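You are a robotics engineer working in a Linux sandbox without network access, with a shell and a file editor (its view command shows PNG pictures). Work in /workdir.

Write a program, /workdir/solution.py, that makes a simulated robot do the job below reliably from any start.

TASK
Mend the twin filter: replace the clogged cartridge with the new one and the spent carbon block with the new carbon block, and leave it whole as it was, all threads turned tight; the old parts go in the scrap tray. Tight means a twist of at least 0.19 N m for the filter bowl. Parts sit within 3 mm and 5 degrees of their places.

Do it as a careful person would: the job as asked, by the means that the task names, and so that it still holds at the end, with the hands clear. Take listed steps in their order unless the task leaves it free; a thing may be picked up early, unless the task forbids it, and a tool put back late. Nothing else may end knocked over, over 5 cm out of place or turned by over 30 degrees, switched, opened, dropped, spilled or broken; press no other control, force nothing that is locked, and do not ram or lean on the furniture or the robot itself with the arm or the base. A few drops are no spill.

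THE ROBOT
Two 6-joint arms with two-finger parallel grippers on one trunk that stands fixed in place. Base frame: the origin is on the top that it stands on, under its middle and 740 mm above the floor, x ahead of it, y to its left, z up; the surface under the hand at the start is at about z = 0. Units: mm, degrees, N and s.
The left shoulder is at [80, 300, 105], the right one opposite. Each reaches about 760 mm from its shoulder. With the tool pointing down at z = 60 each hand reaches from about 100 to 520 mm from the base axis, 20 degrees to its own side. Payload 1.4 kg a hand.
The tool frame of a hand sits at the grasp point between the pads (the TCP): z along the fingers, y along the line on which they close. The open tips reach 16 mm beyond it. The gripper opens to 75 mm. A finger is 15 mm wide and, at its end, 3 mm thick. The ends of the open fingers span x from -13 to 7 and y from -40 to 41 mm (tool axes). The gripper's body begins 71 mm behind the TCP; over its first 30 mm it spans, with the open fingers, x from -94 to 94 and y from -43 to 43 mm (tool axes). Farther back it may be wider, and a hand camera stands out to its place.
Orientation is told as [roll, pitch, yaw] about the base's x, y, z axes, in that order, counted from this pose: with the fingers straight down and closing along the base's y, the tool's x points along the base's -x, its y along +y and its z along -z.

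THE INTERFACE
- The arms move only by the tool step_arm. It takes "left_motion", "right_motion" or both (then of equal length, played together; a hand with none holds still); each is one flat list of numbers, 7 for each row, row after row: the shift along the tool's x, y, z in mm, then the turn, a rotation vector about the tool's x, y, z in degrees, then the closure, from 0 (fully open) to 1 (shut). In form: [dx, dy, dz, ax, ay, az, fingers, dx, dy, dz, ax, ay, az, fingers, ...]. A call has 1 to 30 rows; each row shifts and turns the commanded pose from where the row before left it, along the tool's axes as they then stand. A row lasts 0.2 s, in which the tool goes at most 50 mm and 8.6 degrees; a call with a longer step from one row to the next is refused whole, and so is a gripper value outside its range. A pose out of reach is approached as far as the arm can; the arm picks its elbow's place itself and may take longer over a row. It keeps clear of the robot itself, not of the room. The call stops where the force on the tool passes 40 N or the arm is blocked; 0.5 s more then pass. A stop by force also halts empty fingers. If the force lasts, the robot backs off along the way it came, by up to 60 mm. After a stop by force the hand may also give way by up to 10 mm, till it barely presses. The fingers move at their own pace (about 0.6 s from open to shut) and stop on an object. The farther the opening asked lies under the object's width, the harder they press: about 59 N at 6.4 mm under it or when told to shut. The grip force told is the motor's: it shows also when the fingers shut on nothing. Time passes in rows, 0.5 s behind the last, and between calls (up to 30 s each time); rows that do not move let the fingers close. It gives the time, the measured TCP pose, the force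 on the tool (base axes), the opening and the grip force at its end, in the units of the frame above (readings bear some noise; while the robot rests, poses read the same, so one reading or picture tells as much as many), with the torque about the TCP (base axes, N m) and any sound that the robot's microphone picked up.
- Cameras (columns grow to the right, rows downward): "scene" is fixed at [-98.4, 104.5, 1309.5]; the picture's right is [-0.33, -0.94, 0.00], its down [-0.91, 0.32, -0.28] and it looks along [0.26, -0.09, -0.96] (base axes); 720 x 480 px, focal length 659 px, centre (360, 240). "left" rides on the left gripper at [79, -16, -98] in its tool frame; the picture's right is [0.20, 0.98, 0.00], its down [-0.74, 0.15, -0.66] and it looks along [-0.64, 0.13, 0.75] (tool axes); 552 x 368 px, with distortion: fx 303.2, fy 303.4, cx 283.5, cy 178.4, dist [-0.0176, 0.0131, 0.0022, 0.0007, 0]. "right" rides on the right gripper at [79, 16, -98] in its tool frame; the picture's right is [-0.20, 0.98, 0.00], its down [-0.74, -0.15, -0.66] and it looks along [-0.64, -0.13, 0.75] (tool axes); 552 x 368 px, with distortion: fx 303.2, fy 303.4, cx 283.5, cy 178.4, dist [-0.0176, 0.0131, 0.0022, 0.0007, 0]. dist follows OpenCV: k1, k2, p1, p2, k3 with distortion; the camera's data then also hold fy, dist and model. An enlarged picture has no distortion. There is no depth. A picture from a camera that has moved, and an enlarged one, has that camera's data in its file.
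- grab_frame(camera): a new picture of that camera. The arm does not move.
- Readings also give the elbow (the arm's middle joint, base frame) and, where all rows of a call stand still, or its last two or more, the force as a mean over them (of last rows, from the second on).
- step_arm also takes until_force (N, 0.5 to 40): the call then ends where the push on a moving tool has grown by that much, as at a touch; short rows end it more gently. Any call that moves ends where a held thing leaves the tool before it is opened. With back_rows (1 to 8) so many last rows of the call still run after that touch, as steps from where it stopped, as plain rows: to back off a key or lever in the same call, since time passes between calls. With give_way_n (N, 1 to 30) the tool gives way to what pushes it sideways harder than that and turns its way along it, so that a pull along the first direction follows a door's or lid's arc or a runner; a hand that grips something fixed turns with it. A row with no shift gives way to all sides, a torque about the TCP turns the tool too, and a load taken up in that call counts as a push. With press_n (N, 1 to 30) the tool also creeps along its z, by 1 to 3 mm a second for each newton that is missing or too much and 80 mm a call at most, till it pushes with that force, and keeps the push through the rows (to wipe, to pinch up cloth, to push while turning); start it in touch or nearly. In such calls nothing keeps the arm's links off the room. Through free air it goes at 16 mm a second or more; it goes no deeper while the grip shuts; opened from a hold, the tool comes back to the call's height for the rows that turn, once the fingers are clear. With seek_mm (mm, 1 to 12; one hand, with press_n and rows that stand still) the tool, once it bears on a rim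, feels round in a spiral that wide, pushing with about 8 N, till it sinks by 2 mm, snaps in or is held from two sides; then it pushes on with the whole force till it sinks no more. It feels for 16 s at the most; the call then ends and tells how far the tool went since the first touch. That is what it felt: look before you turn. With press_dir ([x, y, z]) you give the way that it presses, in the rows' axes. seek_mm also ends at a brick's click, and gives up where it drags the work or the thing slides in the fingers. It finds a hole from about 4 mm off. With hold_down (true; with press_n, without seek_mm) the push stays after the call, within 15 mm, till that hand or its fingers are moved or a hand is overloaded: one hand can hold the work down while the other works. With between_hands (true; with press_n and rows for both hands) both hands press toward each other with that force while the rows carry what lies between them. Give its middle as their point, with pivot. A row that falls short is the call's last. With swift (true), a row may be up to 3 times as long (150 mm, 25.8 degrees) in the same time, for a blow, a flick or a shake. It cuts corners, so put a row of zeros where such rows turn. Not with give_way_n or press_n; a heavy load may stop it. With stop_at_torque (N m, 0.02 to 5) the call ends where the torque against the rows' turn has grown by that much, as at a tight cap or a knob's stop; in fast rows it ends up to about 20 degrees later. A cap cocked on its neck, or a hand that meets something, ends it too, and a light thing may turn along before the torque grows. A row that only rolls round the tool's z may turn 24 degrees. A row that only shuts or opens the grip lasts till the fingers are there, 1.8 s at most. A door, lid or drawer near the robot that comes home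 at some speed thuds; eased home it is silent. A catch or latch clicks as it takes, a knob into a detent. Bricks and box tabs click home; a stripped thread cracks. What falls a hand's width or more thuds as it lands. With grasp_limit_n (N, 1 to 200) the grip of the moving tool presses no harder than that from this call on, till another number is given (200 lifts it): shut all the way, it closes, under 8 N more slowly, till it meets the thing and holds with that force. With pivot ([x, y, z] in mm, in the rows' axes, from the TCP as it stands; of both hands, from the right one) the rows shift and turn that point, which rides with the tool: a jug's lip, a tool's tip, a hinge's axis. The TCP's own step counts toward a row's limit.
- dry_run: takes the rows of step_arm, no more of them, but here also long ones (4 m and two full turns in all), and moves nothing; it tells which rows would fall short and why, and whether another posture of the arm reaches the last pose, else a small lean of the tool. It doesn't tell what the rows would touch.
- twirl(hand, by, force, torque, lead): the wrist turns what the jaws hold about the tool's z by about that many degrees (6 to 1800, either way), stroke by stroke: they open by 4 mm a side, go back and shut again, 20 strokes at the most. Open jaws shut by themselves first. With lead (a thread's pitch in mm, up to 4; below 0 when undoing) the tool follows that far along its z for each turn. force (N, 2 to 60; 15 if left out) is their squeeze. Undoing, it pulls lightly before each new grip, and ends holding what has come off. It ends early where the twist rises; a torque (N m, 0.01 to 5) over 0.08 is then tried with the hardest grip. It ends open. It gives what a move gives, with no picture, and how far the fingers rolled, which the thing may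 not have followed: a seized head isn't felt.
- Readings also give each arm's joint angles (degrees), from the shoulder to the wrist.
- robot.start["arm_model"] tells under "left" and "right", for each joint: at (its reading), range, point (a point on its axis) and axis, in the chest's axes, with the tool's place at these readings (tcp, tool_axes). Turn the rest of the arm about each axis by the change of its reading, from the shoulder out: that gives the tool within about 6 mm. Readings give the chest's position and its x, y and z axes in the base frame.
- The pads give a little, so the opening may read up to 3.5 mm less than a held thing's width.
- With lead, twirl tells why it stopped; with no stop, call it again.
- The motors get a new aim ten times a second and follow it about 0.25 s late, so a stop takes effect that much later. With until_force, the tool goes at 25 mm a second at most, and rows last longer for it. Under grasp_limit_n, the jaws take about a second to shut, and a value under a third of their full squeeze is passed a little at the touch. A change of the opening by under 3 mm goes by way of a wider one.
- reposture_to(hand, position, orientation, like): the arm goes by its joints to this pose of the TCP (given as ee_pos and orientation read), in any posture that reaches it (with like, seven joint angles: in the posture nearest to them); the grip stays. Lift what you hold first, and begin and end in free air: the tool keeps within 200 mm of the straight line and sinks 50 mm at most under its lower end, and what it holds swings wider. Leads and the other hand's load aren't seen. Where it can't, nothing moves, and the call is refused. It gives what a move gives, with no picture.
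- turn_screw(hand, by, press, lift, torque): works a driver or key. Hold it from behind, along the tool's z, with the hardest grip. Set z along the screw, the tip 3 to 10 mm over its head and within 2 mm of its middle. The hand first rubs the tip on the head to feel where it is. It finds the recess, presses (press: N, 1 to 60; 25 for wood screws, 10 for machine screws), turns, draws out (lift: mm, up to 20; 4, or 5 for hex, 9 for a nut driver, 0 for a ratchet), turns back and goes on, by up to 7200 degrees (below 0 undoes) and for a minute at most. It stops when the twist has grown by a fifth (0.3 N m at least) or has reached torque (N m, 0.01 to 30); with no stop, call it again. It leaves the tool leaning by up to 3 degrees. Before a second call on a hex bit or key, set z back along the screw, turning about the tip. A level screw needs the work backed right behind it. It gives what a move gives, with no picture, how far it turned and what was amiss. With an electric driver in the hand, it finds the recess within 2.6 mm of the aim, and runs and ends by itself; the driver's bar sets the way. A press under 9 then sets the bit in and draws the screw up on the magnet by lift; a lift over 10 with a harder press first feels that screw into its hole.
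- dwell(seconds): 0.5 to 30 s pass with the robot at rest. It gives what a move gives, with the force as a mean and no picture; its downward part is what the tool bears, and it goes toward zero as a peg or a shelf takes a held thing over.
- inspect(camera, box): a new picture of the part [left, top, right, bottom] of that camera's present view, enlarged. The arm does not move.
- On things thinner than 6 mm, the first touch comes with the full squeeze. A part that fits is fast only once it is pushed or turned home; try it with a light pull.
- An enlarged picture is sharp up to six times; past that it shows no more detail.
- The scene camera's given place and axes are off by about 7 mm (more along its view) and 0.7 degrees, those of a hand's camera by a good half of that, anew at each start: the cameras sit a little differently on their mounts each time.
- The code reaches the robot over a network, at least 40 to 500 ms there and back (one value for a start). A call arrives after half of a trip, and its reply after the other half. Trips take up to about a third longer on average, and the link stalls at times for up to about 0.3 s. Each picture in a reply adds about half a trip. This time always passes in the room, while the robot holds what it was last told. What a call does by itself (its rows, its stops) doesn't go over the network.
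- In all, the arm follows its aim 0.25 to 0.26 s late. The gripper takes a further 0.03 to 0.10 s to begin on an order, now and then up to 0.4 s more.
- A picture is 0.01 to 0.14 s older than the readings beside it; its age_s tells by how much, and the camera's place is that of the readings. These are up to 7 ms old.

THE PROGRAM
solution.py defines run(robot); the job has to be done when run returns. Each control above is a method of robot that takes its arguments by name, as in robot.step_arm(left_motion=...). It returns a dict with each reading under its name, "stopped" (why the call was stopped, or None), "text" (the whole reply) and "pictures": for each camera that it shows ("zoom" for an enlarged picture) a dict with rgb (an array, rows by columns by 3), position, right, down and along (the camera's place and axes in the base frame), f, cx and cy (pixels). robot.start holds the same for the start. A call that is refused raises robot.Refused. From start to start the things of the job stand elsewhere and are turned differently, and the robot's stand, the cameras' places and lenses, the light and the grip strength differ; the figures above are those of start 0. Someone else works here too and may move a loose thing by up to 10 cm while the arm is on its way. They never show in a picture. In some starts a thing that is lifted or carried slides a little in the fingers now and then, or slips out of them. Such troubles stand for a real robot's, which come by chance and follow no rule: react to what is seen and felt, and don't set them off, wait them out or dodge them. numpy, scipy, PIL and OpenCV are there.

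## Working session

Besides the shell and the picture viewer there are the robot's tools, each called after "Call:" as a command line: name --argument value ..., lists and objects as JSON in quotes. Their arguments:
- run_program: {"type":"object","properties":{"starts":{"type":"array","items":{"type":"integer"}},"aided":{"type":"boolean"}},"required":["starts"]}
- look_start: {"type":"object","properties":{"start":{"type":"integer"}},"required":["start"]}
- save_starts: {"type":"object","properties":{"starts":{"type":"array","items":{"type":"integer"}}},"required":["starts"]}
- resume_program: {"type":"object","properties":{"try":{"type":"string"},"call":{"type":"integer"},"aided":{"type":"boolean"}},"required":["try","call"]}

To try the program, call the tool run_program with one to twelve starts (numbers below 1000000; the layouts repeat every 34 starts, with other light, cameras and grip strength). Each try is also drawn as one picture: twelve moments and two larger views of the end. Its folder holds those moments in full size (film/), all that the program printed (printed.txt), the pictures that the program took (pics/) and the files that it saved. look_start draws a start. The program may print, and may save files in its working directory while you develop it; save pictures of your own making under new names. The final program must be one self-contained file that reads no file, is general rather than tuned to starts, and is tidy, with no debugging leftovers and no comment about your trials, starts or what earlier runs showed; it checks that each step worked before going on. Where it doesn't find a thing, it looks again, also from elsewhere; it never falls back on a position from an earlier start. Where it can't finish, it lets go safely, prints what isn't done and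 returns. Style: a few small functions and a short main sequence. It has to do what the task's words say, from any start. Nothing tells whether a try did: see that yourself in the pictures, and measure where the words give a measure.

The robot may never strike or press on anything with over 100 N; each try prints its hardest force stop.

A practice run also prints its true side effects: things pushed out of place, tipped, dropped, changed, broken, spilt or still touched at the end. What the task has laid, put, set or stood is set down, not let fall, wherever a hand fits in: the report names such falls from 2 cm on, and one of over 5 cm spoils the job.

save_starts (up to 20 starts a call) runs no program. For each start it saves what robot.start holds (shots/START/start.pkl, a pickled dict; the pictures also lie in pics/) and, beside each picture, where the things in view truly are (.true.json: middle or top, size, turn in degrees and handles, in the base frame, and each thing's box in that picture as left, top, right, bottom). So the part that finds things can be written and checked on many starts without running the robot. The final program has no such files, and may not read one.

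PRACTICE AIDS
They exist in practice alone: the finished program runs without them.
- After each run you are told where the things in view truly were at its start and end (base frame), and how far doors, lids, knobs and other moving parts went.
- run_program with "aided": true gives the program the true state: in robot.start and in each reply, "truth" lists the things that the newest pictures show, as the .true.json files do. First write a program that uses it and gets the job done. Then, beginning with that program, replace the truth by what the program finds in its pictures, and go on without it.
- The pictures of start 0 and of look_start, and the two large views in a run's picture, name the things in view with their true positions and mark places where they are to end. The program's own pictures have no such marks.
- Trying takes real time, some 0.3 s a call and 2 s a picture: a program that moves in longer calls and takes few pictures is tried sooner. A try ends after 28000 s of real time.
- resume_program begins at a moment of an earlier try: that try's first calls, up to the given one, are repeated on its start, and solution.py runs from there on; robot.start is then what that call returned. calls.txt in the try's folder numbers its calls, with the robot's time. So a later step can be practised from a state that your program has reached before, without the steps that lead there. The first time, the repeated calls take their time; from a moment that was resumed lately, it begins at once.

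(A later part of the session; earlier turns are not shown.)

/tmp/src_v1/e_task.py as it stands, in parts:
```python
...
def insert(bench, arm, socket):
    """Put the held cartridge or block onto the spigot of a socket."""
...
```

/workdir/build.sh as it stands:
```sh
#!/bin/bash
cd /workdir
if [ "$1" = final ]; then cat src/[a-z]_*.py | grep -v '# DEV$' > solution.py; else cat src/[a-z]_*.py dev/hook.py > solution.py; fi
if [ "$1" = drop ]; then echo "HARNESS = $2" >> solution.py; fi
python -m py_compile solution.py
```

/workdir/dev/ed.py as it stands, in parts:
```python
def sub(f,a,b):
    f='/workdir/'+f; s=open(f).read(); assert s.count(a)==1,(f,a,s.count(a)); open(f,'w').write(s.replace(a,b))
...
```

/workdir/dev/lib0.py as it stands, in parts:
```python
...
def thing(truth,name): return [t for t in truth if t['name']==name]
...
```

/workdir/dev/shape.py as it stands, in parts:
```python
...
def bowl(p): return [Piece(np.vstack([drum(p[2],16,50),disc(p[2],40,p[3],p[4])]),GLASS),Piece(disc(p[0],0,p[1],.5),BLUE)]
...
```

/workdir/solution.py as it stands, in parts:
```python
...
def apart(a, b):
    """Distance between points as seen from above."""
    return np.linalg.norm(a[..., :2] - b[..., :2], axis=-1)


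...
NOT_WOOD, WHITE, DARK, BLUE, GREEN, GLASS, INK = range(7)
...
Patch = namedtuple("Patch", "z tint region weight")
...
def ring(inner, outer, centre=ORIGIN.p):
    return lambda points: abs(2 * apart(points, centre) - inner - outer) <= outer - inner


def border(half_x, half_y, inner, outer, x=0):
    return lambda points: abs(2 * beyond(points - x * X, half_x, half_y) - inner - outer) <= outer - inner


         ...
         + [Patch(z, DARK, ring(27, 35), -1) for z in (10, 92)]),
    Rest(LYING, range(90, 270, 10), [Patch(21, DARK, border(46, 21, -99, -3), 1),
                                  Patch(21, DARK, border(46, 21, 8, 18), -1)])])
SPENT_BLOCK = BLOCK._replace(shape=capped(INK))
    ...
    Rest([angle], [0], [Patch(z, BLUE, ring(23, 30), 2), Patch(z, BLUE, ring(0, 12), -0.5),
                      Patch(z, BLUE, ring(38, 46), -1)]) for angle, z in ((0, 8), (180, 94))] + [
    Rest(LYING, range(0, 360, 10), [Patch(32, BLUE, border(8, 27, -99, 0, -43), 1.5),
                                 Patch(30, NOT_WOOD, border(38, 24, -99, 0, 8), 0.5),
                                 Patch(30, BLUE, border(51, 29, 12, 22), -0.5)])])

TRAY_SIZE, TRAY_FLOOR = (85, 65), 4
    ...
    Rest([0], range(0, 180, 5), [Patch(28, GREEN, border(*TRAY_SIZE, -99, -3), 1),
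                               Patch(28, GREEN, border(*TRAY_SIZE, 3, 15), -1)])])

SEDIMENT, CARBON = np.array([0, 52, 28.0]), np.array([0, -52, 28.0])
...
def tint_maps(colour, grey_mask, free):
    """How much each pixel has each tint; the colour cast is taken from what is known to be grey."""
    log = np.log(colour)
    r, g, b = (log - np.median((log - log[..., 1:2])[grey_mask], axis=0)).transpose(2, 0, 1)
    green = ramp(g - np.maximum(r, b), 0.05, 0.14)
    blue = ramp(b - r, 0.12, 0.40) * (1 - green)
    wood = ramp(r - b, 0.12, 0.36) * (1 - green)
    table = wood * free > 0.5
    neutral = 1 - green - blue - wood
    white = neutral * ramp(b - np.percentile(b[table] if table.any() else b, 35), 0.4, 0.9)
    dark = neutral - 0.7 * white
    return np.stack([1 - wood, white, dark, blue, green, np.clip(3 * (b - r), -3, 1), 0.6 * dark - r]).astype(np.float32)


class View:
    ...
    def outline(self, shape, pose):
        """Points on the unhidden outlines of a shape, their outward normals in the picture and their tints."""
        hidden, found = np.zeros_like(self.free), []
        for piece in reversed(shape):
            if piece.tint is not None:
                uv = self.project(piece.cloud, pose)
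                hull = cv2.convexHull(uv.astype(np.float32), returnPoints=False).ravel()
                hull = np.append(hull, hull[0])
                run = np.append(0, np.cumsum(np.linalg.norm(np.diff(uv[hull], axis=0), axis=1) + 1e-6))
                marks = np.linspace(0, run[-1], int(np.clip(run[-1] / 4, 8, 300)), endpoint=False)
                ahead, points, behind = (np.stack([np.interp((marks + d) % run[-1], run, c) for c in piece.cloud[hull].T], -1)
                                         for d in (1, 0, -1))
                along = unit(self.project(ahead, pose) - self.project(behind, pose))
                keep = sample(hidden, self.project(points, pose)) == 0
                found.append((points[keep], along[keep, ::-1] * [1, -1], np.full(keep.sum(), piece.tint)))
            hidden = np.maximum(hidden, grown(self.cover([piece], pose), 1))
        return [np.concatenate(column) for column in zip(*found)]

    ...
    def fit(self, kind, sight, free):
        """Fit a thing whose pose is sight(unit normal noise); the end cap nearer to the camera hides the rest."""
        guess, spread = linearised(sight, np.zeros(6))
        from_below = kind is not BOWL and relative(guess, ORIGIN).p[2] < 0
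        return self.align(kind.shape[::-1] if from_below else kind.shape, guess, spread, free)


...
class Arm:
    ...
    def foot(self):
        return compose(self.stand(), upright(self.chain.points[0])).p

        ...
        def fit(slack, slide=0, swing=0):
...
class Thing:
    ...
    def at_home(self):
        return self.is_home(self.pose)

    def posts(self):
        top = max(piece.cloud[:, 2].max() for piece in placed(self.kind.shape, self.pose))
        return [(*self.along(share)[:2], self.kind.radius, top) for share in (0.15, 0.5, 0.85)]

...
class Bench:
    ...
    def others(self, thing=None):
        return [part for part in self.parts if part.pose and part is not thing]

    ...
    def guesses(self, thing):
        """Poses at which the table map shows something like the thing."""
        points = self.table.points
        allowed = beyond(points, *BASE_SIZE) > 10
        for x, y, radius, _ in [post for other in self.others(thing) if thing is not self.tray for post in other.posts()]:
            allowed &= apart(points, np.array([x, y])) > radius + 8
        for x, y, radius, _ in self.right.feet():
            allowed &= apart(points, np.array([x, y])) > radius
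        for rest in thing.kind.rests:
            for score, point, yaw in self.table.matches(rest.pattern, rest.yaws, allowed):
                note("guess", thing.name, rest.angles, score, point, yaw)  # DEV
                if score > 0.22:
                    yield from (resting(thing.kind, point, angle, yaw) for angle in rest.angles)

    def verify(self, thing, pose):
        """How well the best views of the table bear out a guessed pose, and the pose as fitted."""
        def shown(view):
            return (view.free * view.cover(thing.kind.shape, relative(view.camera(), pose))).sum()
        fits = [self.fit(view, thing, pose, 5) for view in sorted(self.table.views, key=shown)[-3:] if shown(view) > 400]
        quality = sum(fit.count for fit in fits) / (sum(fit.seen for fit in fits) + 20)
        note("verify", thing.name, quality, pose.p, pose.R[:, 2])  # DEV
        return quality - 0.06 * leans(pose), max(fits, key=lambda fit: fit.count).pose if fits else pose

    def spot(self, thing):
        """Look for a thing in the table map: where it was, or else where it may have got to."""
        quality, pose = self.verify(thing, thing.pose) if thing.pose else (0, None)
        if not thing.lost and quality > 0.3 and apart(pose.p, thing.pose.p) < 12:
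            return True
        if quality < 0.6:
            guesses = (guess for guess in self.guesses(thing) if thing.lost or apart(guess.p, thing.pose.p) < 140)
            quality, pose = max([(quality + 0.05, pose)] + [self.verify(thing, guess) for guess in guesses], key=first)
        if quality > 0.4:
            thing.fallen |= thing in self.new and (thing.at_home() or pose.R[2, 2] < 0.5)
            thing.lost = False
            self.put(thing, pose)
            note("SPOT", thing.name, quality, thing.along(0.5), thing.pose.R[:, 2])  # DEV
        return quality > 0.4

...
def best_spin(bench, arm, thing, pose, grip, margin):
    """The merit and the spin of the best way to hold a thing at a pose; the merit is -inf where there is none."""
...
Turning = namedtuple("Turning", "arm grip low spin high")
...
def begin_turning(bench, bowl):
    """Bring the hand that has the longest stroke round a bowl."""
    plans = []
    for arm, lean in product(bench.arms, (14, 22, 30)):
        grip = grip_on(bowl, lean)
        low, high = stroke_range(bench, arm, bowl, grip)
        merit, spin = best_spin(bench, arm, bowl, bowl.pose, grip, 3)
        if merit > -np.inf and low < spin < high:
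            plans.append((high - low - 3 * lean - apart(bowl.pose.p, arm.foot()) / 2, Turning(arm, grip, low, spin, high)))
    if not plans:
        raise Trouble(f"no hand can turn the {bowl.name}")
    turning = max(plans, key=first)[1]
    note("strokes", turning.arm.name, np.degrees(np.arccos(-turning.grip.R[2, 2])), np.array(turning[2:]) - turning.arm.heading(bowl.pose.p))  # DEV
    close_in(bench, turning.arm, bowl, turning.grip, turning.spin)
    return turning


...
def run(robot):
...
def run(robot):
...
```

```bash
cd /workdir; cat dev/hook.py; for d in runs/02[345]_*; do echo == $d; grep -E "^.*(verify|SPOT|DROP).*bowl" $d/notes.txt | awk '{print}' | cut -c1-150 | head -14; done 2>/dev/null | head -150
```

```text
import pickle, time, traceback
np.set_printoptions(precision=1, suppress=True, linewidth=220)
VERBOSE = False
_S = dict(out=open('notes.txt', 'w'), n=0, robot=None, O=None, truth={})
def _draw(v):
    uv, n, sh, merit, miss = v.debug[:5]
    im = v.rgb.copy(); im[v.free < .5] //= 2
    for q, m, e in zip(uv + n * (sh - miss)[:, None], merit, miss):
        cv2.circle(im, tuple((np.clip(q, -999, 999) * 16).astype(int)), 14, (0, 255, 0) if m > .3 and abs(e) < 1.2 else (255, 0, 0) if m > .3 else (255, 255, 0), -1, cv2.LINE_AA, 4)
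    return im
def _fmt(a):
    if isinstance(a, (float, np.floating)): return '%.2f' % a
    return str(a).replace('array', '').replace('np.float64', '')
def note(*a, view=None, arm=None):
    if _S.get('mute'): return
    r = _S['robot']; s = '%4d %5.0f ' % (len(r.log), r.t) + ' '.join(_fmt(x) for x in a)
    if view is not None:
        _S['n'] += 1; s += ' #%d' % _S['n']; cv2.imwrite('v%03d.jpg' % _S['n'], _draw(view)[..., ::-1])
    if arm is not None and r.truth and _S['O'] is not None:
        t = arm.tool().p
        for x in r.truth:
            if 'centre' in x and x['name'].split()[-1] in ('bowl', 'cartridge', 'block'):
                c = np.array(x['centre']) - _S['O']
                if np.linalg.norm((c - t)[:2]) < 25: s += ' |%s %.0f,%.0f,%.0f y%d t%d' % (x['name'][0] + x['name'].split()[-1][:2], *(c - [0, 0, x['size'][2] / 2]), x['yaw'], x['tilt'])
    print(s, file=_S['out'], flush=True)
    if a[0] == 'SETBACK': _S['upset'] = True
    if a[0] == 'SETBACK' and s[11:] == _S.get('last'): return
    _S['last'] = s[11:]
    if a[0] == 'strokes': _S['upset'] = False
    if a[0] in ('SETBACK', 'SOUND', 'REACH', 'SOUGHT', 'SLID', 'DROP', 'NUDGE', 'END') or (_S.get('upset') and a[0] in ('PLAN', 'SPOT')) or _S.get('loud'): print(s[:230], flush=True)
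import os, re
HARNESS = False
_binit = Bench.__init__
def _bi(self, robot): _S['bench'] = self; _binit(self, robot)
Bench.__init__ = _bi
def _harness(k):
    """Opens the fingers for a moment during some carries."""
    if 'plan' not in _S:
        m = re.search(r'start(\d+)', os.getcwd()); rng = np.random.default_rng(int(m.group(1)) if m else 0)
        _S['plan'] = {(int(c), 0): int(rng.integers(2, 20)) for c in rng.choice(HARNESS[1], HARNESS[0], replace=False)}; _S['rows'] = {}; print('HARNESS', _S['plan'], os.getcwd())
    b = _S['bench']; arm = next((a for a in b.arms if a.load and a.name + '_motion' in k), None)
    if not arm: return k
    i = b.parts.index(arm.load); side = i % 2
    c = 4 * side + (1 if 2 <= i < 4 else 2 if i >= 4 else 3 if b.new[side].at_home() else 0)
    rows = np.array(k[arm.name + '_motion']).reshape(-1, 7)
    if (c, 0) not in _S['plan'] or not rows[:, :6].any(): return k
    done = _S['rows'].get(c, 0); _S['rows'][c] = done + len(rows); at = _S['plan'][c, 0] - done
    if at >= len(rows): return k
    at = max(at, 0); rows = np.vstack([rows, np.tile([0, 0, 0, 0, 0, 0, 1], (max(0, at + 8 - len(rows)), 1))])
    if len(rows) > 30 or len(k) > 1: return k
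    del _S['plan'][c, 0]
    rows[at:at + 4, 6] = 1 - (2 * arm.load.kind.radius + 8) / 75
    note('DROP', arm.load.name, arm.load_pose().p)
    return {**{a: v for a, v in k.items() if a not in ('until_force',)}, arm.name + '_motion': [float(x) for x in rows.ravel()]}
class Rec:
    def __init__(s, robot): s.r = robot; s.start = robot.start; s.log = []; s.t = 0; s.truth = None; s.Refused = robot.Refused
    def __getattr__(s, name):
        def f(**k):
            if HARNESS and name == 'step_arm': k = _harness(k)
            r = getattr(s.r, name)(**k); s.log.append((name, k, r)); s.t = r.get('time_s', s.t); s.truth = r.get('truth')
            if 'out of reach' in r['text']: note('REACH')
            if r.get('sound') or 'sound' in r['text']: note('SOUND', [l for l in r['text'].split('\n') if 'sound' in l])
            return r
        return f
_run = run
def run(robot):
    r = _S['robot'] = Rec(robot)
    b = [t['centre'] for t in robot.start.get('truth', []) if t['name'] == 'filter bowl']
    if len(b) == 2: _S['O'] = np.mean(b, 0) * [1, 1, 0]
    for t in robot.start.get('truth', []):
        if 'centre' in t and _S['O'] is not None and t['name'][:3] in ('new', 'scr'): print('TRUE', t['name'], np.array(t['centre']) - _S['O'], t['yaw'], file=_S['out'])
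    t0 = time.process_time()
    try: _run(r)
    except Exception: traceback.print_exc(file=__import__('sys').stdout)
    print('END cpu %.0f' % (time.process_time() - t0))
    if type(robot).__name__ != 'Replay': pickle.dump((robot.start, r.log), open('log.pkl', 'wb'))
== runs/023_start0
 241   477 DROP carbon bowl [ -0.1 -51.4  51.9]
== runs/023_start1
 166   264 verify sediment bowl 0.61 [-122.6   53.5    0.1] [0. 0. 1.]
 218   357 verify sediment bowl 0.64 [-122.6   53.5    0.1] [0. 0. 1.]
== runs/023_start2
  80   134 DROP sediment bowl [-1.2 52.6 50.3]
 137   209 verify sediment bowl 0.65 [-119.5   48.7    0.3] [0. 0. 1.]
 189   279 verify sediment bowl 0.65 [-119.5   48.7    0.3] [0. 0. 1.]
 393   618 verify carbon bowl 0.69 [-123.9  -53.3    0.1] [0. 0. 1.]
== runs/023_start4
 258   441 DROP carbon bowl [ -1.  -53.7  47.9]
 283   472 verify carbon bowl 0.54 [  0.  -52.   34.5] [0. 0. 1.]
 283   472 verify carbon bowl 0.29 [  91.8 -381.5   29.5] [-0.  1.  0.]
 283   472 verify carbon bowl 0.16 [ 102.3 -379.2   29.5] [-1.   0.2  0. ]
 283   472 verify carbon bowl 0.00 [  86.9 -385.5   29.5] [0.6 0.8 0. ]
 283   472 SPOT carbon bowl 0.59 [  0.  -52.   86.4] [0. 0. 1.]
 379   617 verify carbon bowl 0.65 [-119.6  -45.9    0.8] [0. 0. 1.]
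 456   720 DROP carbon bowl [  1.1 -52.1 107.4]
 481   750 verify carbon bowl 0.55 [  0.  -52.   34.5] [0. 0. 1.]
 481   750 verify carbon bowl 0.44 [  91.8 -381.5   29.5] [-0.  1.  0.]
 481   750 verify carbon bowl 0.17 [ 102.3 -375.2   29.5] [-1.   0.2  0. ]
 481   750 verify carbon bowl 0.00 [  80.5 -379.2   29.5] [0.8 0.6 0. ]
 481   750 SPOT carbon bowl 0.60 [  0.  -52.   86.6] [0. 0. 1.]
== runs/024_start0
 250   484 DROP carbon bowl [ -2.3 -52.4  50.8]
== runs/024_start1
 166   262 verify sediment bowl 0.62 [-123.5   50.6   -0.1] [0. 0. 1.]
 254   448 verify sediment bowl 0.61 [-123.5   50.6   -0.1] [0. 0. 1.]
 315   569 verify sediment bowl 0.62 [-123.5   50.6   -0.1] [0. 0. 1.]
 352   631 verify sediment bowl 0.60 [-123.5   50.6   -0.1] [0. 0. 1.]
== runs/024_start5
  80   148 DROP sediment bowl [-1.1 50.6 50.2]
 262   495 DROP carbon bowl [  0.  -50.2  47.9]
 286   528 verify carbon bowl 0.36 [  0.  -52.   34.5] [0. 0. 1.]
 286   528 verify carbon bowl 0.00 [ 122.1 -271.2   29.5] [-0.6 -0.8  0. ]
 286   528 verify carbon bowl 0.37 [ 108.3 -272.    29.5] [ 0.2 -1.   0. ]
 286   528 verify carbon bowl 0.00 [ 112.8 -284.8   29.5] [ 0.9 -0.5  0. ]
 286   528 SPOT carbon bowl 0.41 [  0.  -52.   85.7] [0. 0. 1.]
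 357   657 verify carbon bowl 0.53 [-125.3  -50.3    1.4] [0. 0. 1.]
== runs/024_start6
 163   255 verify sediment bowl 0.53 [-121.2   51.8   -0.2] [0. 0. 1.]
 245   395 verify sediment bowl 0.59 [-121.2   51.8   -0.2] [0. 0. 1.]
 305   481 DROP sediment bowl [-125.2   53.6  162.9]
 328   511 verify sediment bowl 0.15 [ 0.  52.  34.5] [0. 0. 1.]
 328   511 verify sediment bowl 0.00 [ 124.7 -395.     0. ] [0. 0. 1.]
 328   511 verify sediment bowl 0.72 [-282.7   19.7   29.5] [ 0.5 -0.9  0. ]
 328   511 verify sediment bowl 0.10 [ 123.1 -382.1   29.5] [-1.  -0.2  0. ]
 328   511 verify sediment bowl 0.13 [ 108.7 -398.3   29.5] [-0.  1.  0.]
 328   511 SPOT sediment bowl 0.72 [-258.3  -26.4   30.7] [ 0.4 -0.9  0. ]
 458   781 DROP carbon bowl [ -2.  -50.3  47.1]
 482   811 verify carbon bowl 0.47 [  0.  -52.   34.5] [0. 0. 1.]
 482   811 verify carbon bowl 0.00 [ 124.7 -395.     0. ] [0. 0. 1.]
 482   811 verify carbon bowl 0.13 [ 123.1 -382.1   29.5] [-1.  -0.2  0. ]
 482   811 verify carbon bowl 0.08 [ 113.6 -397.5   29.5] [-0.2  1.   0. ]
== runs/025_start0
 242   478 DROP carbon bowl [ -1.2 -52.7  49.9]
 351   655 verify carbon bowl 0.01 [-122.4   16.2    0.9] [0. 0. 1.]
 351   655 verify carbon bowl 0.65 [-163.1   76.5    0. ] [0. 0. 1.]
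 351   655 verify carbon bowl 0.10 [ -25.4 -306.    29.5] [ 0.5 -0.9  0. ]
 351   655 verify carbon bowl 0.08 [ -18.3 -302.2   29.5] [-0.3 -0.9  0. ]
 351   655 verify carbon bowl 0.11 [ -11.3 -323.9   29.5] [-0.9  0.5  0. ]
 351   655 SPOT carbon bowl 0.65 [-162.    75.4   50.4] [0. 0. 1.]
 362   677 DROP carbon bowl [-161.8   76.5   34.3]
 385   710 verify carbon bowl 0.16 [  0.  -52.   34.5] [0. 0. 1.]
 385   710 verify carbon bowl 0.71 [-167.1   76.4    0. ] [0. 0. 1.]
 385   710 verify carbon bowl 0.10 [ -25.4 -306.    29.5] [ 0.5 -0.9  0. ]
 385   710 verify carbon bowl 0.06 [ -23.  -299.9   29.5] [-0.2 -1.   0. ]
 385   710 verify carbon bowl 0.12 [ -11.3 -319.9   29.5] [-0.9  0.5  0. ]
 385   710 SPOT carbon bowl 0.71 [-163.4   76.3   50.7] [0. 0. 1.]
== runs/025_start1
 168   266 verify sediment bowl 0.62 [-122.8   52.3   -0.2] [0. 0. 1.]
 211   343 verify sediment bowl 0.59 [-122.8   52.3   -0.2] [0. 0. 1.]
 247   411 verify sediment bowl 0.63 [-122.8   52.3   -0.2] [0. 0. 1.]
 283   479 verify sediment bowl 0.62 [-122.8   52.3   -0.2] [0. 0. 1.]
 323   566 verify sediment bowl 0.61 [-122.8   52.3   -0.2] [0. 0. 1.]
== runs/025_start7
 254   467 DROP carbon bowl [ -0.5 -50.9 137.6]
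 277   498 verify carbon bowl 0.33 [  0.  -52.   34.5] [0. 0. 1.]
 277   498 verify carbon bowl 0.11 [322.8 456.6  29.5] [ 0.5 -0.9  0. ]
 277   498 verify carbon bowl 0.15 [335.7 436.3  29.5] [-1. -0.  0.]
 277   498 verify carbon bowl 0.13 [346.  468.7  29.5] [-0.5 -0.9  0. ]
 300   529 verify carbon bowl 0.31 [  0.  -52.   34.5] [0. 0. 1.]
 300   529 verify carbon bowl 0.21 [ 105.5 -236.3   29.5] [-1. -0.  0.]
 300   529 verify carbon bowl 0.11 [322.8 456.6  29.5] [ 0.5 -0.9  0. ]
 300   529 verify carbon bowl 0.10 [319.8 420.2  29.5] [-1. -0.  0.]
 323   561 verify carbon bowl 0.36 [  0.  -52.   34.5] [0. 0. 1.]
 323   561 verify carbon bowl 0.23 [352.4 471.6  29.5] [ 0. -1.  0.]
 323   561 verify carbon bowl 0.11 [319.8 420.2  29.5] [-1. -0.  0.]
 323   561 verify carbon bowl 0.18 [348.8 461.9  29.5] [-0.9 -0.5  0. ]
 323   561 SPOT carbon bowl 0.41 [  0.  -52.   86.8] [0. 0. 1.]
== runs/025_start8
 133   244 verify sediment bowl 0.66 [-120.9   32.1    0.3] [0. 0. 1.]
```

```bash
cd /workdir; cat dev/ed.py; ./build.sh final; awk 'length > 120 {print FILENAME": "FNR": "length}' solution.py; wc -l solution.py; python -m pyflakes solution.py 2>&1 | head; which flake8 pycodestyle ruff pylint
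```

```text
def sub(f,a,b):
    f='/workdir/'+f; s=open(f).read(); assert s.count(a)==1,(f,a,s.count(a)); open(f,'w').write(s.replace(a,b))
def cut(f,a,b,new):
    f='/workdir/'+f; s=open(f).read(); i=s.index(a); j=s.index(b,i) if b else len(s); open(f,'w').write(s[:i]+new+s[j:])
A,B,C,D,E,F=['src/%s.py'%n for n in('a_geom','b_shapes','c_vision','d_arm','e_bench','f_task')]
solution.py: 307: 121
solution.py: 350: 126
solution.py: 902: 122
solution.py: 915: 121
solution.py: 1250: 123
1410 solution.py
python3.13: No module named pyflakeswhich: no flake8 in (/usr/local/sbin:/usr/local/bin:/usr/sbin:/usr/bin:/sbin:/bin)
which: no pycodestyle in (/usr/local/sbin:/usr/local/bin:/usr/sbin:/usr/bin:/sbin:/bin)
which: no ruff in (/usr/local/sbin:/usr/local/bin:/usr/sbin:/usr/bin:/sbin:/bin)
which: no pylint in (/usr/local/sbin:/usr/local/bin:/usr/sbin:/usr/bin:/sbin:/bin)
```

```bash
cd /workdir; python - <<'E'
import sys; sys.path.insert(0,'dev')
from ed import *
sub(C,'''    return np.stack([1 - wood, white, dark, blue, green, np.clip(3 * (b - r), -3, 1), 0.6 * dark - r]).astype(np.float32)
''','''    glass, ink = np.clip(3 * (b - r), -3, 1), 0.6 * dark - r
    return np.stack([1 - wood, white, dark, blue, green, glass, ink]).astype(np.float32)
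''')
sub(C,'''                ahead, points, behind = (np.stack([np.interp((marks + d) % run[-1], run, c) for c in piece.cloud[hull].T], -1)
                                         for d in (1, 0, -1))
''','''                marks = np.add.outer([1, 0, -1], marks) % run[-1]
                ahead, points, behind = np.stack([np.interp(marks, run, axis) for axis in piece.cloud[hull].T], -1)
''')
sub(E,'''        for x, y, radius, _ in [post for other in self.others(thing) if thing is not self.tray for post in other.posts()]:
            allowed &= apart(points, np.array([x, y])) > radius + 8
''','''        for other in self.others(thing) if thing is not self.tray else ():
            for x, y, radius, _ in other.posts():
                allowed &= apart(points, np.array([x, y])) > radius + 8
''')
sub(E,'''        fits = [self.fit(view, thing, pose, 5) for view in sorted(self.table.views, key=shown)[-3:] if shown(view) > 400]
''','''        views = sorted(self.table.views, key=shown)[-3:]
        fits = [self.fit(view, thing, pose, 5) for view in views if shown(view) > 400]
''')
sub(E,'''            quality, pose = max([(quality + 0.05, pose)] + [self.verify(thing, guess) for guess in guesses], key=first)
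''','''            quality += 0.15 if thing.at_home() else 0.05
            quality, pose = max([(quality, pose)] + [self.verify(thing, guess) for guess in guesses], key=first)
''')
sub(F,'''            plans.append((high - low - 3 * lean - apart(bowl.pose.p, arm.foot()) / 2, Turning(arm, grip, low, spin, high)))
''','''            merit = high - low - 3 * lean - apart(bowl.pose.p, arm.foot()) / 2
            plans.append((merit, Turning(arm, grip, low, spin, high)))
''')
sub(F,'''        merit, spin = best_spin(bench, arm, bowl, bowl.pose, grip, 3)
        if merit > -np.inf and low < spin < high:''','''        room, spin = best_spin(bench, arm, bowl, bowl.pose, grip, 3)
        if room > -np.inf and low < spin < high:''')
sub(B,'''Patch(21, DARK, border(46, 21, -99, -3), 1),
                                  Patch(21''','''Patch(21, DARK, border(46, 21, -99, -3), 1),
                                     Patch(21''')
sub(B,'''-0.5),
                      Patch(z, BLUE, ring(38''','''-0.5),
                        Patch(z, BLUE, ring(38''')
sub(B,'''1.5),
                                 Patch(30, NOT_WOOD, border(38, 24, -99, 0, 8), 0.5),
                                 Patch(30, BLUE''','''1.5),
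                                    Patch(30, NOT_WOOD, border(38, 24, -99, 0, 8), 0.5),
                                    Patch(30, BLUE''')
sub(B,'''1),
                               Patch(28, GREEN, border(*TRAY_SIZE, 3''','''1),
                                 Patch(28, GREEN, border(*TRAY_SIZE, 3''')
E
./build.sh final; awk 'length > 120 {print FILENAME": "FNR": "length}' solution.py; ./build.sh drop "(3, [0,1,2,3,4,5,6,7])"; cat dev/replay.py | head -40
```

```text
"""replay.py RUN_DIR [own]: replays a logged try with that try's own solution.py (or the present one)."""
import pickle,sys,os,io,contextlib
class Done(BaseException): pass
class Replay:
    class Refused(Exception): pass
    def __init__(s,start,log,hook=None): s.start=start; s.log=log; s.i=0; s.hook=hook
    def __getattr__(s,name):
        def f(**k):
            if s.i>=len(s.log): raise Done
            n,kk,r=s.log[s.i]
            if n!=name: print('DIVERGED at',s.i+1,n,name); raise Done
            s.i+=1
            if s.hook: s.hook(s.i,n,kk,r)
            return r
        return f
def replay(d,src=None,hook=None,quiet=True,patch=None):
    start,log=pickle.load(open(d+'/log.pkl','rb'))
    os.makedirs('/tmp/rp',exist_ok=True); cwd=os.getcwd(); src=os.path.abspath(src or d+'/solution.py'); os.chdir('/tmp/rp')
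    G={'__name__':'sol'}; exec(compile(open(src or d+'/solution.py').read(),'sol','exec'),G)
    init=G['Bench'].__init__
    def i2(self,robot): G['BENCH']=self; init(self,robot)
    G['Bench'].__init__=i2
    if patch: patch(G)
    G['_S']['loud']=not quiet
    out=sys.stdout
    def h(*a):
        with contextlib.redirect_stdout(out): hook(G,*a)
    try:
        with contextlib.redirect_stdout(io.StringIO() if quiet else out): G['run'](Replay(start,log,h if hook else None))
    except Done: pass
    os.chdir(cwd); return G,start,log
if __name__=='__main__': replay(sys.argv[1],'/workdir/solution.py' if len(sys.argv)>2 else None,quiet=False)
```

Call:
run_program --starts '[7,8,3,10]' --aided true

```text
start 7: the program ran to its end; ended at 1429 s after 783 calls; force stops 0; side effects: wf old carbon was dropped, not set down; picture: runs/026_start7/film.png
truly, at the start (base frame, mm): new cartridge middle [344.0, 15.0, 46.0], turned 143.0 degrees; new carbon block middle [148.0, -36.0, 46.0], turned -137.0 degrees; filter bowl middle [260.0, 122.0, 80.0], turned -90.0 degrees; filter bowl middle [260.0, 18.0, 80.0], turned -90.0 degrees; clogged cartridge middle [260.0, 122.0, 74.0], turned -90.0 degrees; spent carbon block middle [260.0, 18.0, 74.0], turned -90.0 degrees; scrap top [301.0, -148.0, 4.0], turned 177.0 degrees; scrap tray middle [301.0, -148.0, 15.0], turned 177.0 degrees; cross screwdriver middle [385.0, 490.0, 15.0], turned -90.0 degrees; twin filter leaflet middle [563.0, 61.0, 133.0], turned -88.0 degrees; bare marble slab middle [250.0, 550.0, 16.0], turned -90.0 degrees; finished plate stand middle [570.0, 610.0, 64.0], turned -90.0 degrees
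truly, at the end (base frame, mm): new cartridge middle [260.0, 122.0, 74.0], turned 136.0 degrees; new carbon block middle [260.0, 18.0, 74.0], turned -117.0 degrees; filter bowl middle [260.0, 122.0, 80.0], turned -110.0 degrees; filter bowl middle [260.0, 18.0, 80.0], turned -179.0 degrees; clogged cartridge middle [390.0, -137.0, 50.0], turned -135.0 degrees; spent carbon block middle [281.0, -143.0, 50.0], turned -157.0 degrees; scrap top [330.0, -139.0, 4.0], turned 180.0 degrees; cross screwdriver middle [385.0, 490.0, 15.0], turned -90.0 degrees; scrap tray middle [330.0, -139.0, 15.0], turned 180.0 degrees; bare marble slab middle [250.0, 550.0, 16.0], turned -90.0 degrees; twin filter leaflet middle [585.0, 62.0, 133.0], turned -91.0 degrees; finished plate stand middle [570.0, 610.0, 64.0], turned -90.0 degrees
owl [  0.3 -53.3 136.6]
 258   477 SETBACK the carbon bowl slipped out of the fingers
 280   505 SPOT carbon bowl 0.40 [  0.  -52.   85.5] [0. 0. 1.]
 301   562 SETBACK the fingers missed the carbon bowl
 302   563 REACH
 326   596 SPOT carbon bowl 0.45 [  0.  -52.   85.2] [0. 0. 1.]
 330   608 SETBACK the fingers met something on their way to the carbon bowl
 353   637 SPOT carbon bowl 0.50 [  0.  -52.   84.7] [0. 0. 1.]
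 400   734 DROP spent carbon block [  2.3 -39.9 172.2]
 401   740 SETBACK the spent carbon block slipped out of the fingers
 424   768 SPOT spent carbon block 0.51 [  61.1 -199.6   33.4] [-0.7 -0.7 -0.3]
 424   768 PLAN spent carbon block right -76 (12, 3) -4.20 -33.54 2
 429   800 SETBACK the fingers met something on their way to the spent carbon block
 454   832 SPOT scrap tray 0.78 [  56.3 -214.9   15. ] [0. 0. 1.]
 454   832 SPOT clogged cartridge 0.69 [ 116.5 -216.4   51.8] [0. 0. 1.]
 454   832 SPOT spent carbon block 0.44 [  75.1 -198.1   43.8] [-0.7 -0.7  0. ]
 454   832 PLAN spent carbon block right -52 (22, 0) 1.85 2.15 0
 458   842 SETBACK the spent carbon block is not in its place
 482   874 SPOT spent carbon block 0.47 [  78.9 -196.6   34.6] [-0.7 -0.7 -0.3]
 482   874 PLAN spent carbon block right -62 (22, 1) -4.13 -16.54 2
 489   905 SETBACK the spent carbon block is not as it seemed
 490   907 PLAN spent carbon block right -76 (16, 16) -6.42 -50.42 2
 506   962 SLID 47.81 90.00 [-0.   0.3  3.   0.   3.4 -0.1] |sbl 81,-196,181 y-167 t77
 509   967 SLID 61.66 96.00 [ 0.9  0.5  4.4  0.   3.2 -0.2] |sbl 134,96,176 y-147 t88
 521   980 SETBACK the spent carbon block is not as it seemed
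 522   983 PLAN spent carbon block right 62 (24, 18) 10.40 -1.19 0
 553  1029 PLAN new carbon block left 14 (28, 6) 18.00 31.31 0
 568  1052 SLID 97.79 123.00 [  3.3   0.5 -12.2   0.   -1.6  -0.1] |nbl -113,-106,158 y-138 t6
 582  1068 PLAN carbon bowl left 14 (28, 6) 18.00 33.76 0
 593  1084 DROP carbon bowl [-134.9    8.3   33.7]
 594  1088 SETBACK the carbon bowl slipped out of the fingers
 616  1116 SPOT carbon bowl 0.71 [-177.5  -87.6   29.8] [ 0.2 -1.   0. ]
 616  1116 PLAN carbon bowl left 90 (23, 4) 0.76 -32.67 2
 645  1186 PLAN carbon bowl left 52 (29, 6) 11.39 -0.10 1
 651  1202 SETBACK the fingers met something on their way to the carbon bowl
 675  1232 SPOT carbon bowl 0.79 [147.7  79.3  32.1] [0.5 0.9 0. ]
 675  1232 PLAN carbon bowl left -62 (22, 1) 12.16 -2.61 1
 706  1283 PLAN carbon bowl left 14 (28, 6) 18.00 33.39 0
END cpu 171

start 8: the program ran to its end; ended at 1274 s after 642 calls; force stops 0; side effects: none; picture: runs/026_start8/film.png
truly, at the start (base frame, mm): new cartridge middle [440.0, 38.0, 46.0], turned 155.0 degrees; filter bowl middle [310.0, 122.0, 80.0], turned -90.0 degrees; filter bowl middle [310.0, 18.0, 80.0], turned -90.0 degrees; clogged cartridge middle [310.0, 122.0, 74.0], turned -90.0 degrees; spent carbon block middle [310.0, 18.0, 74.0], turned -90.0 degrees; scrap top [392.0, -211.0, 4.0], turned -88.0 degrees; scrap tray middle [392.0, -211.0, 15.0], turned -88.0 degrees; cross screwdriver middle [435.0, 490.0, 15.0], turned -90.0 degrees; bare marble slab middle [300.0, 550.0, 16.0], turned -90.0 degrees; twin filter leaflet middle [619.0, 74.0, 133.0], turned -86.0 degrees; finished plate stand middle [620.0, 610.0, 64.0], turned -90.0 degrees
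truly, at the end (base frame, mm): new cartridge middle [310.0, 122.0, 74.0], turned 13.0 degrees; new carbon block middle [310.0, 18.0, 74.0], turned 28.0 degrees; filter bowl middle [310.0, 122.0, 80.0], turned -113.0 degrees; filter bowl middle [310.0, 18.0, 80.0], turned -105.0 degrees; clogged cartridge middle [388.0, -175.0, 50.0], turned 73.0 degrees; spent carbon block middle [394.0, -252.0, 50.0], turned -135.0 degrees; scrap tray middle [392.0, -211.0, 15.0], turned -88.0 degrees; cross screwdriver middle [435.0, 490.0, 15.0], turned -90.0 degrees; bare marble slab middle [300.0, 550.0, 16.0], turned -90.0 degrees; twin filter leaflet middle [619.0, 74.0, 133.0], turned -86.0 degrees
HARNESS {(2, 0): 7, (4, 0): 13, (1, 0): 16} /workdir/runs/026_start8
 111   212 DROP clogged cartridge [  5.   64.8 170.7]
 112   218 SETBACK the clogged cartridge slipped out of the fingers
 135   249 SPOT clogged cartridge 0.67 [ 118.1 -305.4   21.3] [-0.2  1.   0. ]
 135   249 PLAN clogged cartridge right -62 (15, 14) -10.99 -36.07 2
 165   315 PLAN clogged cartridge right 14 (28, 6) 17.33 32.48 0
 194   361 PLAN new cartridge left 14 (28, 6) 18.00 29.50 0
 206   382 DROP new cartridge [128.6 -34.4  37.6]
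 207   387 SETBACK the new cartridge slipped out of the fingers
 229   417 SPOT new cartridge 0.79 [  93.2 -134.5   20.8] [-0.6  0.8  0. ]
 229   417 PLAN new cartridge right -76 (68, 3) -5.58 -30.60 2
 258   496 SETBACK the new cartridge is not as it seemed
 259   499 PLAN new cartridge right -62 (22, 1) 15.74 3.08 1
 264   511 END new cartridge True 0.83 True
 264   511 SETBACK the new cartridge is not as it seemed
 265   514 PLAN new cartridge right 90 (79, 4) 14.96 -9.65 2
 273   545 END new cartridge False 0.87 False
 294   593 PLAN new cartridge left -62 (15, 14) 16.35 -14.64 1
 300   614 END new cartridge True 0.26 False
 303   618 END new cartridge True 0.18 False
 324   656 END new cartridge True 0.03 False
 324   656 PLAN new cartridge left 14 (28, 6) 18.00 32.39 0
 329   667 END new cartridge True 0.01 False
 350   697 END new cartridge True 0.03 False
 350   697 PLAN sediment bowl left 14 (28, 6) 18.00 34.68 0
 448   925 DROP carbon bowl [ -2.  -51.2 136.8]
 449   928 SETBACK the carbon bowl slipped out of the fingers
 471   959 SPOT carbon bowl 0.56 [  0.  -52.   85.7] [0. 0. 1.]
END cpu 169

start 3: the program ran to its end; ended at 888 s after 482 calls; force stops 0; side effects: wf old sediment was dropped, not set down; picture: runs/026_start3/film.png
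truly, at the start (base frame, mm): new cartridge middle [256.0, -311.0, 46.0], turned -139.0 degrees; new carbon block middle [163.0, -240.0, 46.0], turned 56.0 degrees; filter bowl middle [360.0, 22.0, 80.0], turned -90.0 degrees; filter bowl middle [360.0, -82.0, 80.0], turned -90.0 degrees; clogged cartridge middle [360.0, 22.0, 74.0], turned -90.0 degrees; spent carbon block middle [360.0, -82.0, 74.0], turned -90.0 degrees; scrap top [426.0, -293.0, 4.0], turned -44.0 degrees; scrap tray middle [426.0, -293.0, 15.0], turned -44.0 degrees; cross screwdriver middle [485.0, 390.0, 15.0], turned -90.0 degrees; bare marble slab middle [350.0, 450.0, 16.0], turned -90.0 degrees; finished plate stand middle [670.0, 510.0, 64.0], turned -90.0 degrees; twin filter leaflet middle [678.0, -13.0, 133.0], turned -91.0 degrees
truly, at the end (base frame, mm): new cartridge middle [360.0, 22.0, 74.0], turned -67.0 degrees; new carbon block middle [360.0, -82.0, 74.0], turned 103.0 degrees; filter bowl middle [360.0, 22.0, 80.0], turned -177.0 degrees; filter bowl middle [360.0, -82.0, 80.0], turned -141.0 degrees; clogged cartridge middle [462.0, -325.0, 50.0], turned 47.0 degrees; spent carbon block middle [399.0, -268.0, 50.0], turned 176.0 degrees; scrap tray middle [426.0, -293.0, 15.0], turned -44.0 degrees; bare marble slab middle [350.0, 450.0, 16.0], turned -90.0 degrees; cross screwdriver middle [485.0, 390.0, 15.0], turned -90.0 degrees; finished plate stand middle [670.0, 510.0, 64.0], turned -90.0 degrees
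HARNESS {(0, 0): 16, (1, 0): 17, (4, 0): 12} /workdir/runs/026_start3
  81   155 DROP sediment bowl [ -1.7  50.8 136.2]
  82   158 SETBACK the sediment bowl slipped out of the fingers
 104   187 SPOT sediment bowl 0.56 [ 0.  52.  85.3] [0. 0. 1.]
 152   284 DROP clogged cartridge [  9.5  61.6 172.8]
 153   290 SETBACK the clogged cartridge slipped out of the fingers
 176   319 SPOT clogged cartridge 0.71 [ 200.7 -188.6   20.4] [-0.4  0.9  0. ]
 176   319 PLAN clogged cartridge right 52 (29, 6) 10.00 8.45 0
 203   365 PLAN new cartridge right 14 (28, 6) 16.67 28.66 0
 234   408 PLAN sediment bowl left 18 (29, 6) 17.73 28.74 0
 333   622 DROP carbon bowl [  0.6 -52.   49.8]
 338   634 SLID 121.41 178.00 [ 4.2  0.1 -7.4  0.1 -2.7 -0. ] |fbo 1,-43,148 y-101 t9 |sbl 0,-52,28 y-93 t0
 382   707 REACH
 385   710 REACH
 386   710 REACH
 387   711 REACH
END cpu 53

start 10: the program ran to its end; ended at 884 s after 553 calls; force stops 0; side effects: none; picture: runs/026_start10/film.png
truly, at the start (base frame, mm): new cartridge middle [215.0, 3.0, 46.0], turned 155.0 degrees; filter bowl middle [310.0, 122.0, 80.0], turned -90.0 degrees; filter bowl middle [310.0, 18.0, 80.0], turned -90.0 degrees; clogged cartridge middle [310.0, 122.0, 74.0], turned -90.0 degrees; spent carbon block middle [310.0, 18.0, 74.0], turned -90.0 degrees; scrap top [386.0, -164.0, 4.0], turned 71.0 degrees; scrap tray middle [386.0, -164.0, 15.0], turned 71.0 degrees; cross screwdriver middle [435.0, 490.0, 15.0], turned -90.0 degrees; bare marble slab middle [300.0, 550.0, 16.0], turned -90.0 degrees; twin filter leaflet middle [603.0, -9.0, 133.0], turned -90.0 degrees; finished plate stand middle [620.0, 610.0, 64.0], turned -90.0 degrees
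truly, at the end (base frame, mm): new cartridge middle [310.0, 122.0, 74.0], turned -119.0 degrees; new carbon block middle [310.0, 18.0, 74.0], turned -163.0 degrees; filter bowl middle [310.0, 122.0, 80.0], turned -111.0 degrees; filter bowl middle [310.0, 18.0, 80.0], turned 28.0 degrees; clogged cartridge middle [403.0, -129.0, 50.0], turned -73.0 degrees; spent carbon block middle [375.0, -199.0, 50.0], turned -144.0 degrees; scrap top [386.0, -164.0, 4.0], turned 71.0 degrees; scrap tray middle [386.0, -164.0, 15.0], turned 71.0 degrees; twin filter leaflet middle [603.0, -9.0, 133.0], turned -90.0 degrees
HARNESS {(2, 0): 16, (6, 0): 11, (4, 0): 4} /workdir/runs/026_start10
 140   217 DROP new cartridge [  4.6  51.3 175.3]
 141   220 SETBACK the new cartridge slipped out of the fingers
 165   246 SPOT new cartridge 0.67 [ 94.3 -96.3  20.8] [-0.5  0.9  0. ]
 165   246 PLAN new cartridge left -62 (15, 14) -0.27 -30.66 2
 170   265 END new cartridge True 0.13 False
 173   269 END new cartridge True 0.07 False
 193   295 END new cartridge True 0.03 False
 193   295 PLAN new cartridge left 14 (28, 6) 18.00 32.11 0
 198   305 END new cartridge True 0.00 False
 221   330 END new cartridge True 0.03 False
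 221   330 PLAN sediment bowl left 14 (28, 6) 18.00 32.74 0
 322   524 DROP carbon bowl [ -1.5 -52.3  50.5]
 389   625 DROP new carbon block [-178.8 -128.8  173.7]
 390   628 SETBACK the new carbon block slipped out of the fingers
 412   653 SPOT new carbon block 0.72 [ -58.7 -194.7   20.9] [-0.5  0.9  0. ]
 412   653 PLAN new carbon block left -62 (22, 1) 16.06 -4.75 1
 417   667 END new carbon block True 0.82 True
 417   667 SETBACK the new carbon block is not as it seemed
 418   669 PLAN new carbon block right -62 (22, 1) 7.71 -4.09 1
 424   684 END new carbon block True 0.22 False
 424   684 SETBACK the new carbon block is not as it seemed
 425   686 PLAN new carbon block right -62 (22, 1) 4.20 -7.61 1
 430   694 END new carbon block True 0.26 False
 433   698 END new carbon block True 0.19 False
 453   726 END new carbon block True 0.08 False
 453   726 PLAN new carbon block left 8 (28, 6) 17.60 27.09 0
 459   741 END new carbon block True 0.19 False
 462   745 END new carbon block True 0.10 False
 485   768 END new carbon block True 0.05 False
 485   768 PLAN carbon bowl left 18 (29, 6) 17.73 30.86 0
END cpu 77
```

```bash
cd /workdir; grep -vE " (fit|guess|verify|learn) " runs/026_start3/notes.txt | awk '$1>=140 && $1<=205' | cut -c1-200; cat dev/tr.py; python dev/tr.py runs/026_start3 185 204 clogged
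```

```text
 148   278 squeeze 39.80 55.10 [0.1, -0.2, 0.5]
 149   280 stop clogged cartridge 17.97 [  96.7 -292.8    4. ] [0. 0. 1.] -4.03
 152   284 held clogged cartridge 86.04 99.00 [ 0.8  0.2 -0.5  0.1 -0.5  0. ] #142
 152   284 DROP clogged cartridge [  9.5  61.6 172.8]
 153   290 SETBACK the clogged cartridge slipped out of the fingers
 176   319 SPOT clogged cartridge 0.71 [ 200.7 -188.6   20.4] [-0.4  0.9  0. ]
 176   319 PLAN clogged cartridge right 52 (29, 6) 10.00 8.45 0
 187   341 squeeze 40.40 55.00 [0.6, -0.6, 0.7]
 188   343 stop clogged cartridge 14.78 [  96.7 -292.8    4. ] [0. 0. 1.] 25.97
 191   348 held clogged cartridge 36.88 77.91 [-0.2 -0.   0.4  0.1  0.1  0.1] #179
 194   354 held clogged cartridge 29.55 75.31 [ 0.   0.2 -0.1  0.1  0.1  0.1] #180
 197   357 held clogged cartridge 26.57 77.34 [ 0.1  0.3 -0.1  0.2  0.1  0.2] #181
 198   359 stage 20 [-0.6  0.3 19.9] |cca 96,-295,23 y47 t179
 199   361 lowered [ 5.7 -0.5  1.6] [1.8, 0.0, 1.9] |cca 101,-295,4 y47 t179
 203   365 PLAN new cartridge right 14 (28, 6) 16.67 28.66 0
import pickle,sys
start,log=pickle.load(open(f'runs/{sys.argv[1]}/log.pkl','rb'))
for i in range(int(sys.argv[2]),int(sys.argv[3])+1):
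    n,k,r=log[i-1]
    t=[(x['centre'],x['tilt']) for x in r.get('truth',[]) if sys.argv[4] in x['name']]
    if n!='step_arm': print(i,n,t); continue
    s='left' if 'left_motion' in k else 'right'
    extra=[l for l in r['text'].split('\n') if not l.startswith(('left_','right_','time_s','chest'))]
    print(i,r['time_s'],s[0],len(k[s+'_motion'])//7,*[f'{a}={b}' for a,b in k.items() if 'motion' not in a],r[s+'_ee_pos'],r[s+'_finger_gap'],r[s+'_grasp_force'],t,' '.join(extra)[:150])Traceback (most recent call last):
  File "/workdir/dev/tr.py", line 2, in <module>
    start,log=pickle.load(open(f'runs/{sys.argv[1]}/log.pkl','rb'))
                          ~~~~^^^^^^^^^^^^^^^^^^^^^^^^^^^^^^^^^^^^
FileNotFoundError: [Errno 2] No such file or directory: 'runs/runs/026_start3/log.pkl'
```

```bash
cd /workdir; grep -vE " (fit|guess|verify|learn) " runs/026_start7/notes.txt | awk '$1>=395 && $1<=555' | cut -c1-200;  python dev/tr.py runs/026_start7 500 555 spent
```

```text
 396   730 squeeze 41.10 57.40 [-0.6, -0.3, -1.4]
 397   731 stop spent carbon block 17.33 [   4.1 -216.4    4. ] [0. 0. 1.] 27.96
 400   734 held spent carbon block 76.56 92.00 [ 2.3  0.2  0.3  0.3 -0.4  0.1] #215
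 400   734 DROP spent carbon block [  2.3 -39.9 172.2]
 401   740 SETBACK the spent carbon block slipped out of the fingers
 424   768 SPOT spent carbon block 0.51 [  61.1 -199.6   33.4] [-0.7 -0.7 -0.3]
 424   768 PLAN spent carbon block right -76 (12, 3) -4.20 -33.54 2
 429   800 right stopped  the force on the tool changed by as much as was asked [0.2, -0.6, -1.2] [-0.02, -0.02, -0.04]
 429   800 SETBACK the fingers met something on their way to the spent carbon block
 454   832 SPOT scrap tray 0.78 [  56.3 -214.9   15. ] [0. 0. 1.]
 454   832 SPOT clogged cartridge 0.69 [ 116.5 -216.4   51.8] [0. 0. 1.]
 454   832 SPOT spent carbon block 0.44 [  75.1 -198.1   43.8] [-0.7 -0.7  0. ]
 454   832 PLAN spent carbon block right -52 (22, 0) 1.85 2.15 0
 458   842 SETBACK the spent carbon block is not in its place
 482   874 SPOT spent carbon block 0.47 [  78.9 -196.6   34.6] [-0.7 -0.7 -0.3]
 482   874 PLAN spent carbon block right -62 (22, 1) -4.13 -16.54 2
 489   905 SETBACK the spent carbon block is not as it seemed
 490   907 PLAN spent carbon block right -76 (16, 16) -6.42 -50.42 2
 502   941 squeeze 41.10 57.10 [-0.3, -0.5, 1.2]
 503   942 stop spent carbon block 13.82 [106.7 150.9  21. ] [ 0.5 -0.9  0. ] -160.00
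 506   962 held spent carbon block 30.07 87.00 [ 2.9 -1.2 -2.8 -0.1 -0.4  0.2] #379
 506   962 SLID 47.81 90.00 [-0.   0.3  3.   0.   3.4 -0.1] |sbl 81,-196,181 y-167 t77
 509   967 held spent carbon block 40.72 92.00 [-0.4 -0.   0.   0.   0.3 -0. ] #380
 509   967 SLID 61.66 96.00 [ 0.9  0.5  4.4  0.   3.2 -0.2] |sbl 134,96,176 y-147 t88
 512   970 held spent carbon block 60.15 96.00 [-0.6  0.2 -0.4  0.1  0.1 -0.3] #381
 516   975 stage 20 [ 0.2 -0.2 23.3]
 517   977 lowered [ 1.3  0.6 -0. ] [-3.4, -4.2, -1.2] |sbl 132,108,-24 y-148 t90
 521   980 SETBACK the spent carbon block is not as it seemed
 522   983 PLAN spent carbon block right 62 (24, 18) 10.40 -1.19 0
 534  1004 squeeze 40.50 57.20 [-1.8, -1.5, 6.8]
 535  1005 stop spent carbon block 14.22 [  16.3 -213.6    4. ] [0. 0. 1.] 66.78
 538  1009 held spent carbon block 29.00 63.28 [ 0.5  0.1  1.3  0.2 -0.2  0.3] #388
 542  1016 held spent carbon block 27.00 63.00 [ 0.4  0.2  1.2  0.2 -0.1  0.3] #389
 545  1019 held spent carbon block 27.12 63.06 [ 0.1 -0.2  1.1  0.1 -0.   0.1] #390
 547  1022 stage 20 [ 0.3  0.5 19.8] |sbl 14,-218,20 y-157 t178
 548  1024 lowered [5.2 2.8 3.7] [-0.9, 0.1, 2.8] |sbl 19,-216,5 y-157 t178
 549  1025 lowered [7.3 3.5 4. ] [-1.9, -1.9, 4.7] |sbl 20,-215,5 y-157 t177
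 553  1029 PLAN new carbon block left 14 (28, 6) 18.00 31.31 0Traceback (most recent call last):
  File "/workdir/dev/tr.py", line 2, in <module>
    start,log=pickle.load(open(f'runs/{sys.argv[1]}/log.pkl','rb'))
                          ~~~~^^^^^^^^^^^^^^^^^^^^^^^^^^^^^^^^^^^^
FileNotFoundError: [Errno 2] No such file or directory: 'runs/runs/026_start7/log.pkl'
```

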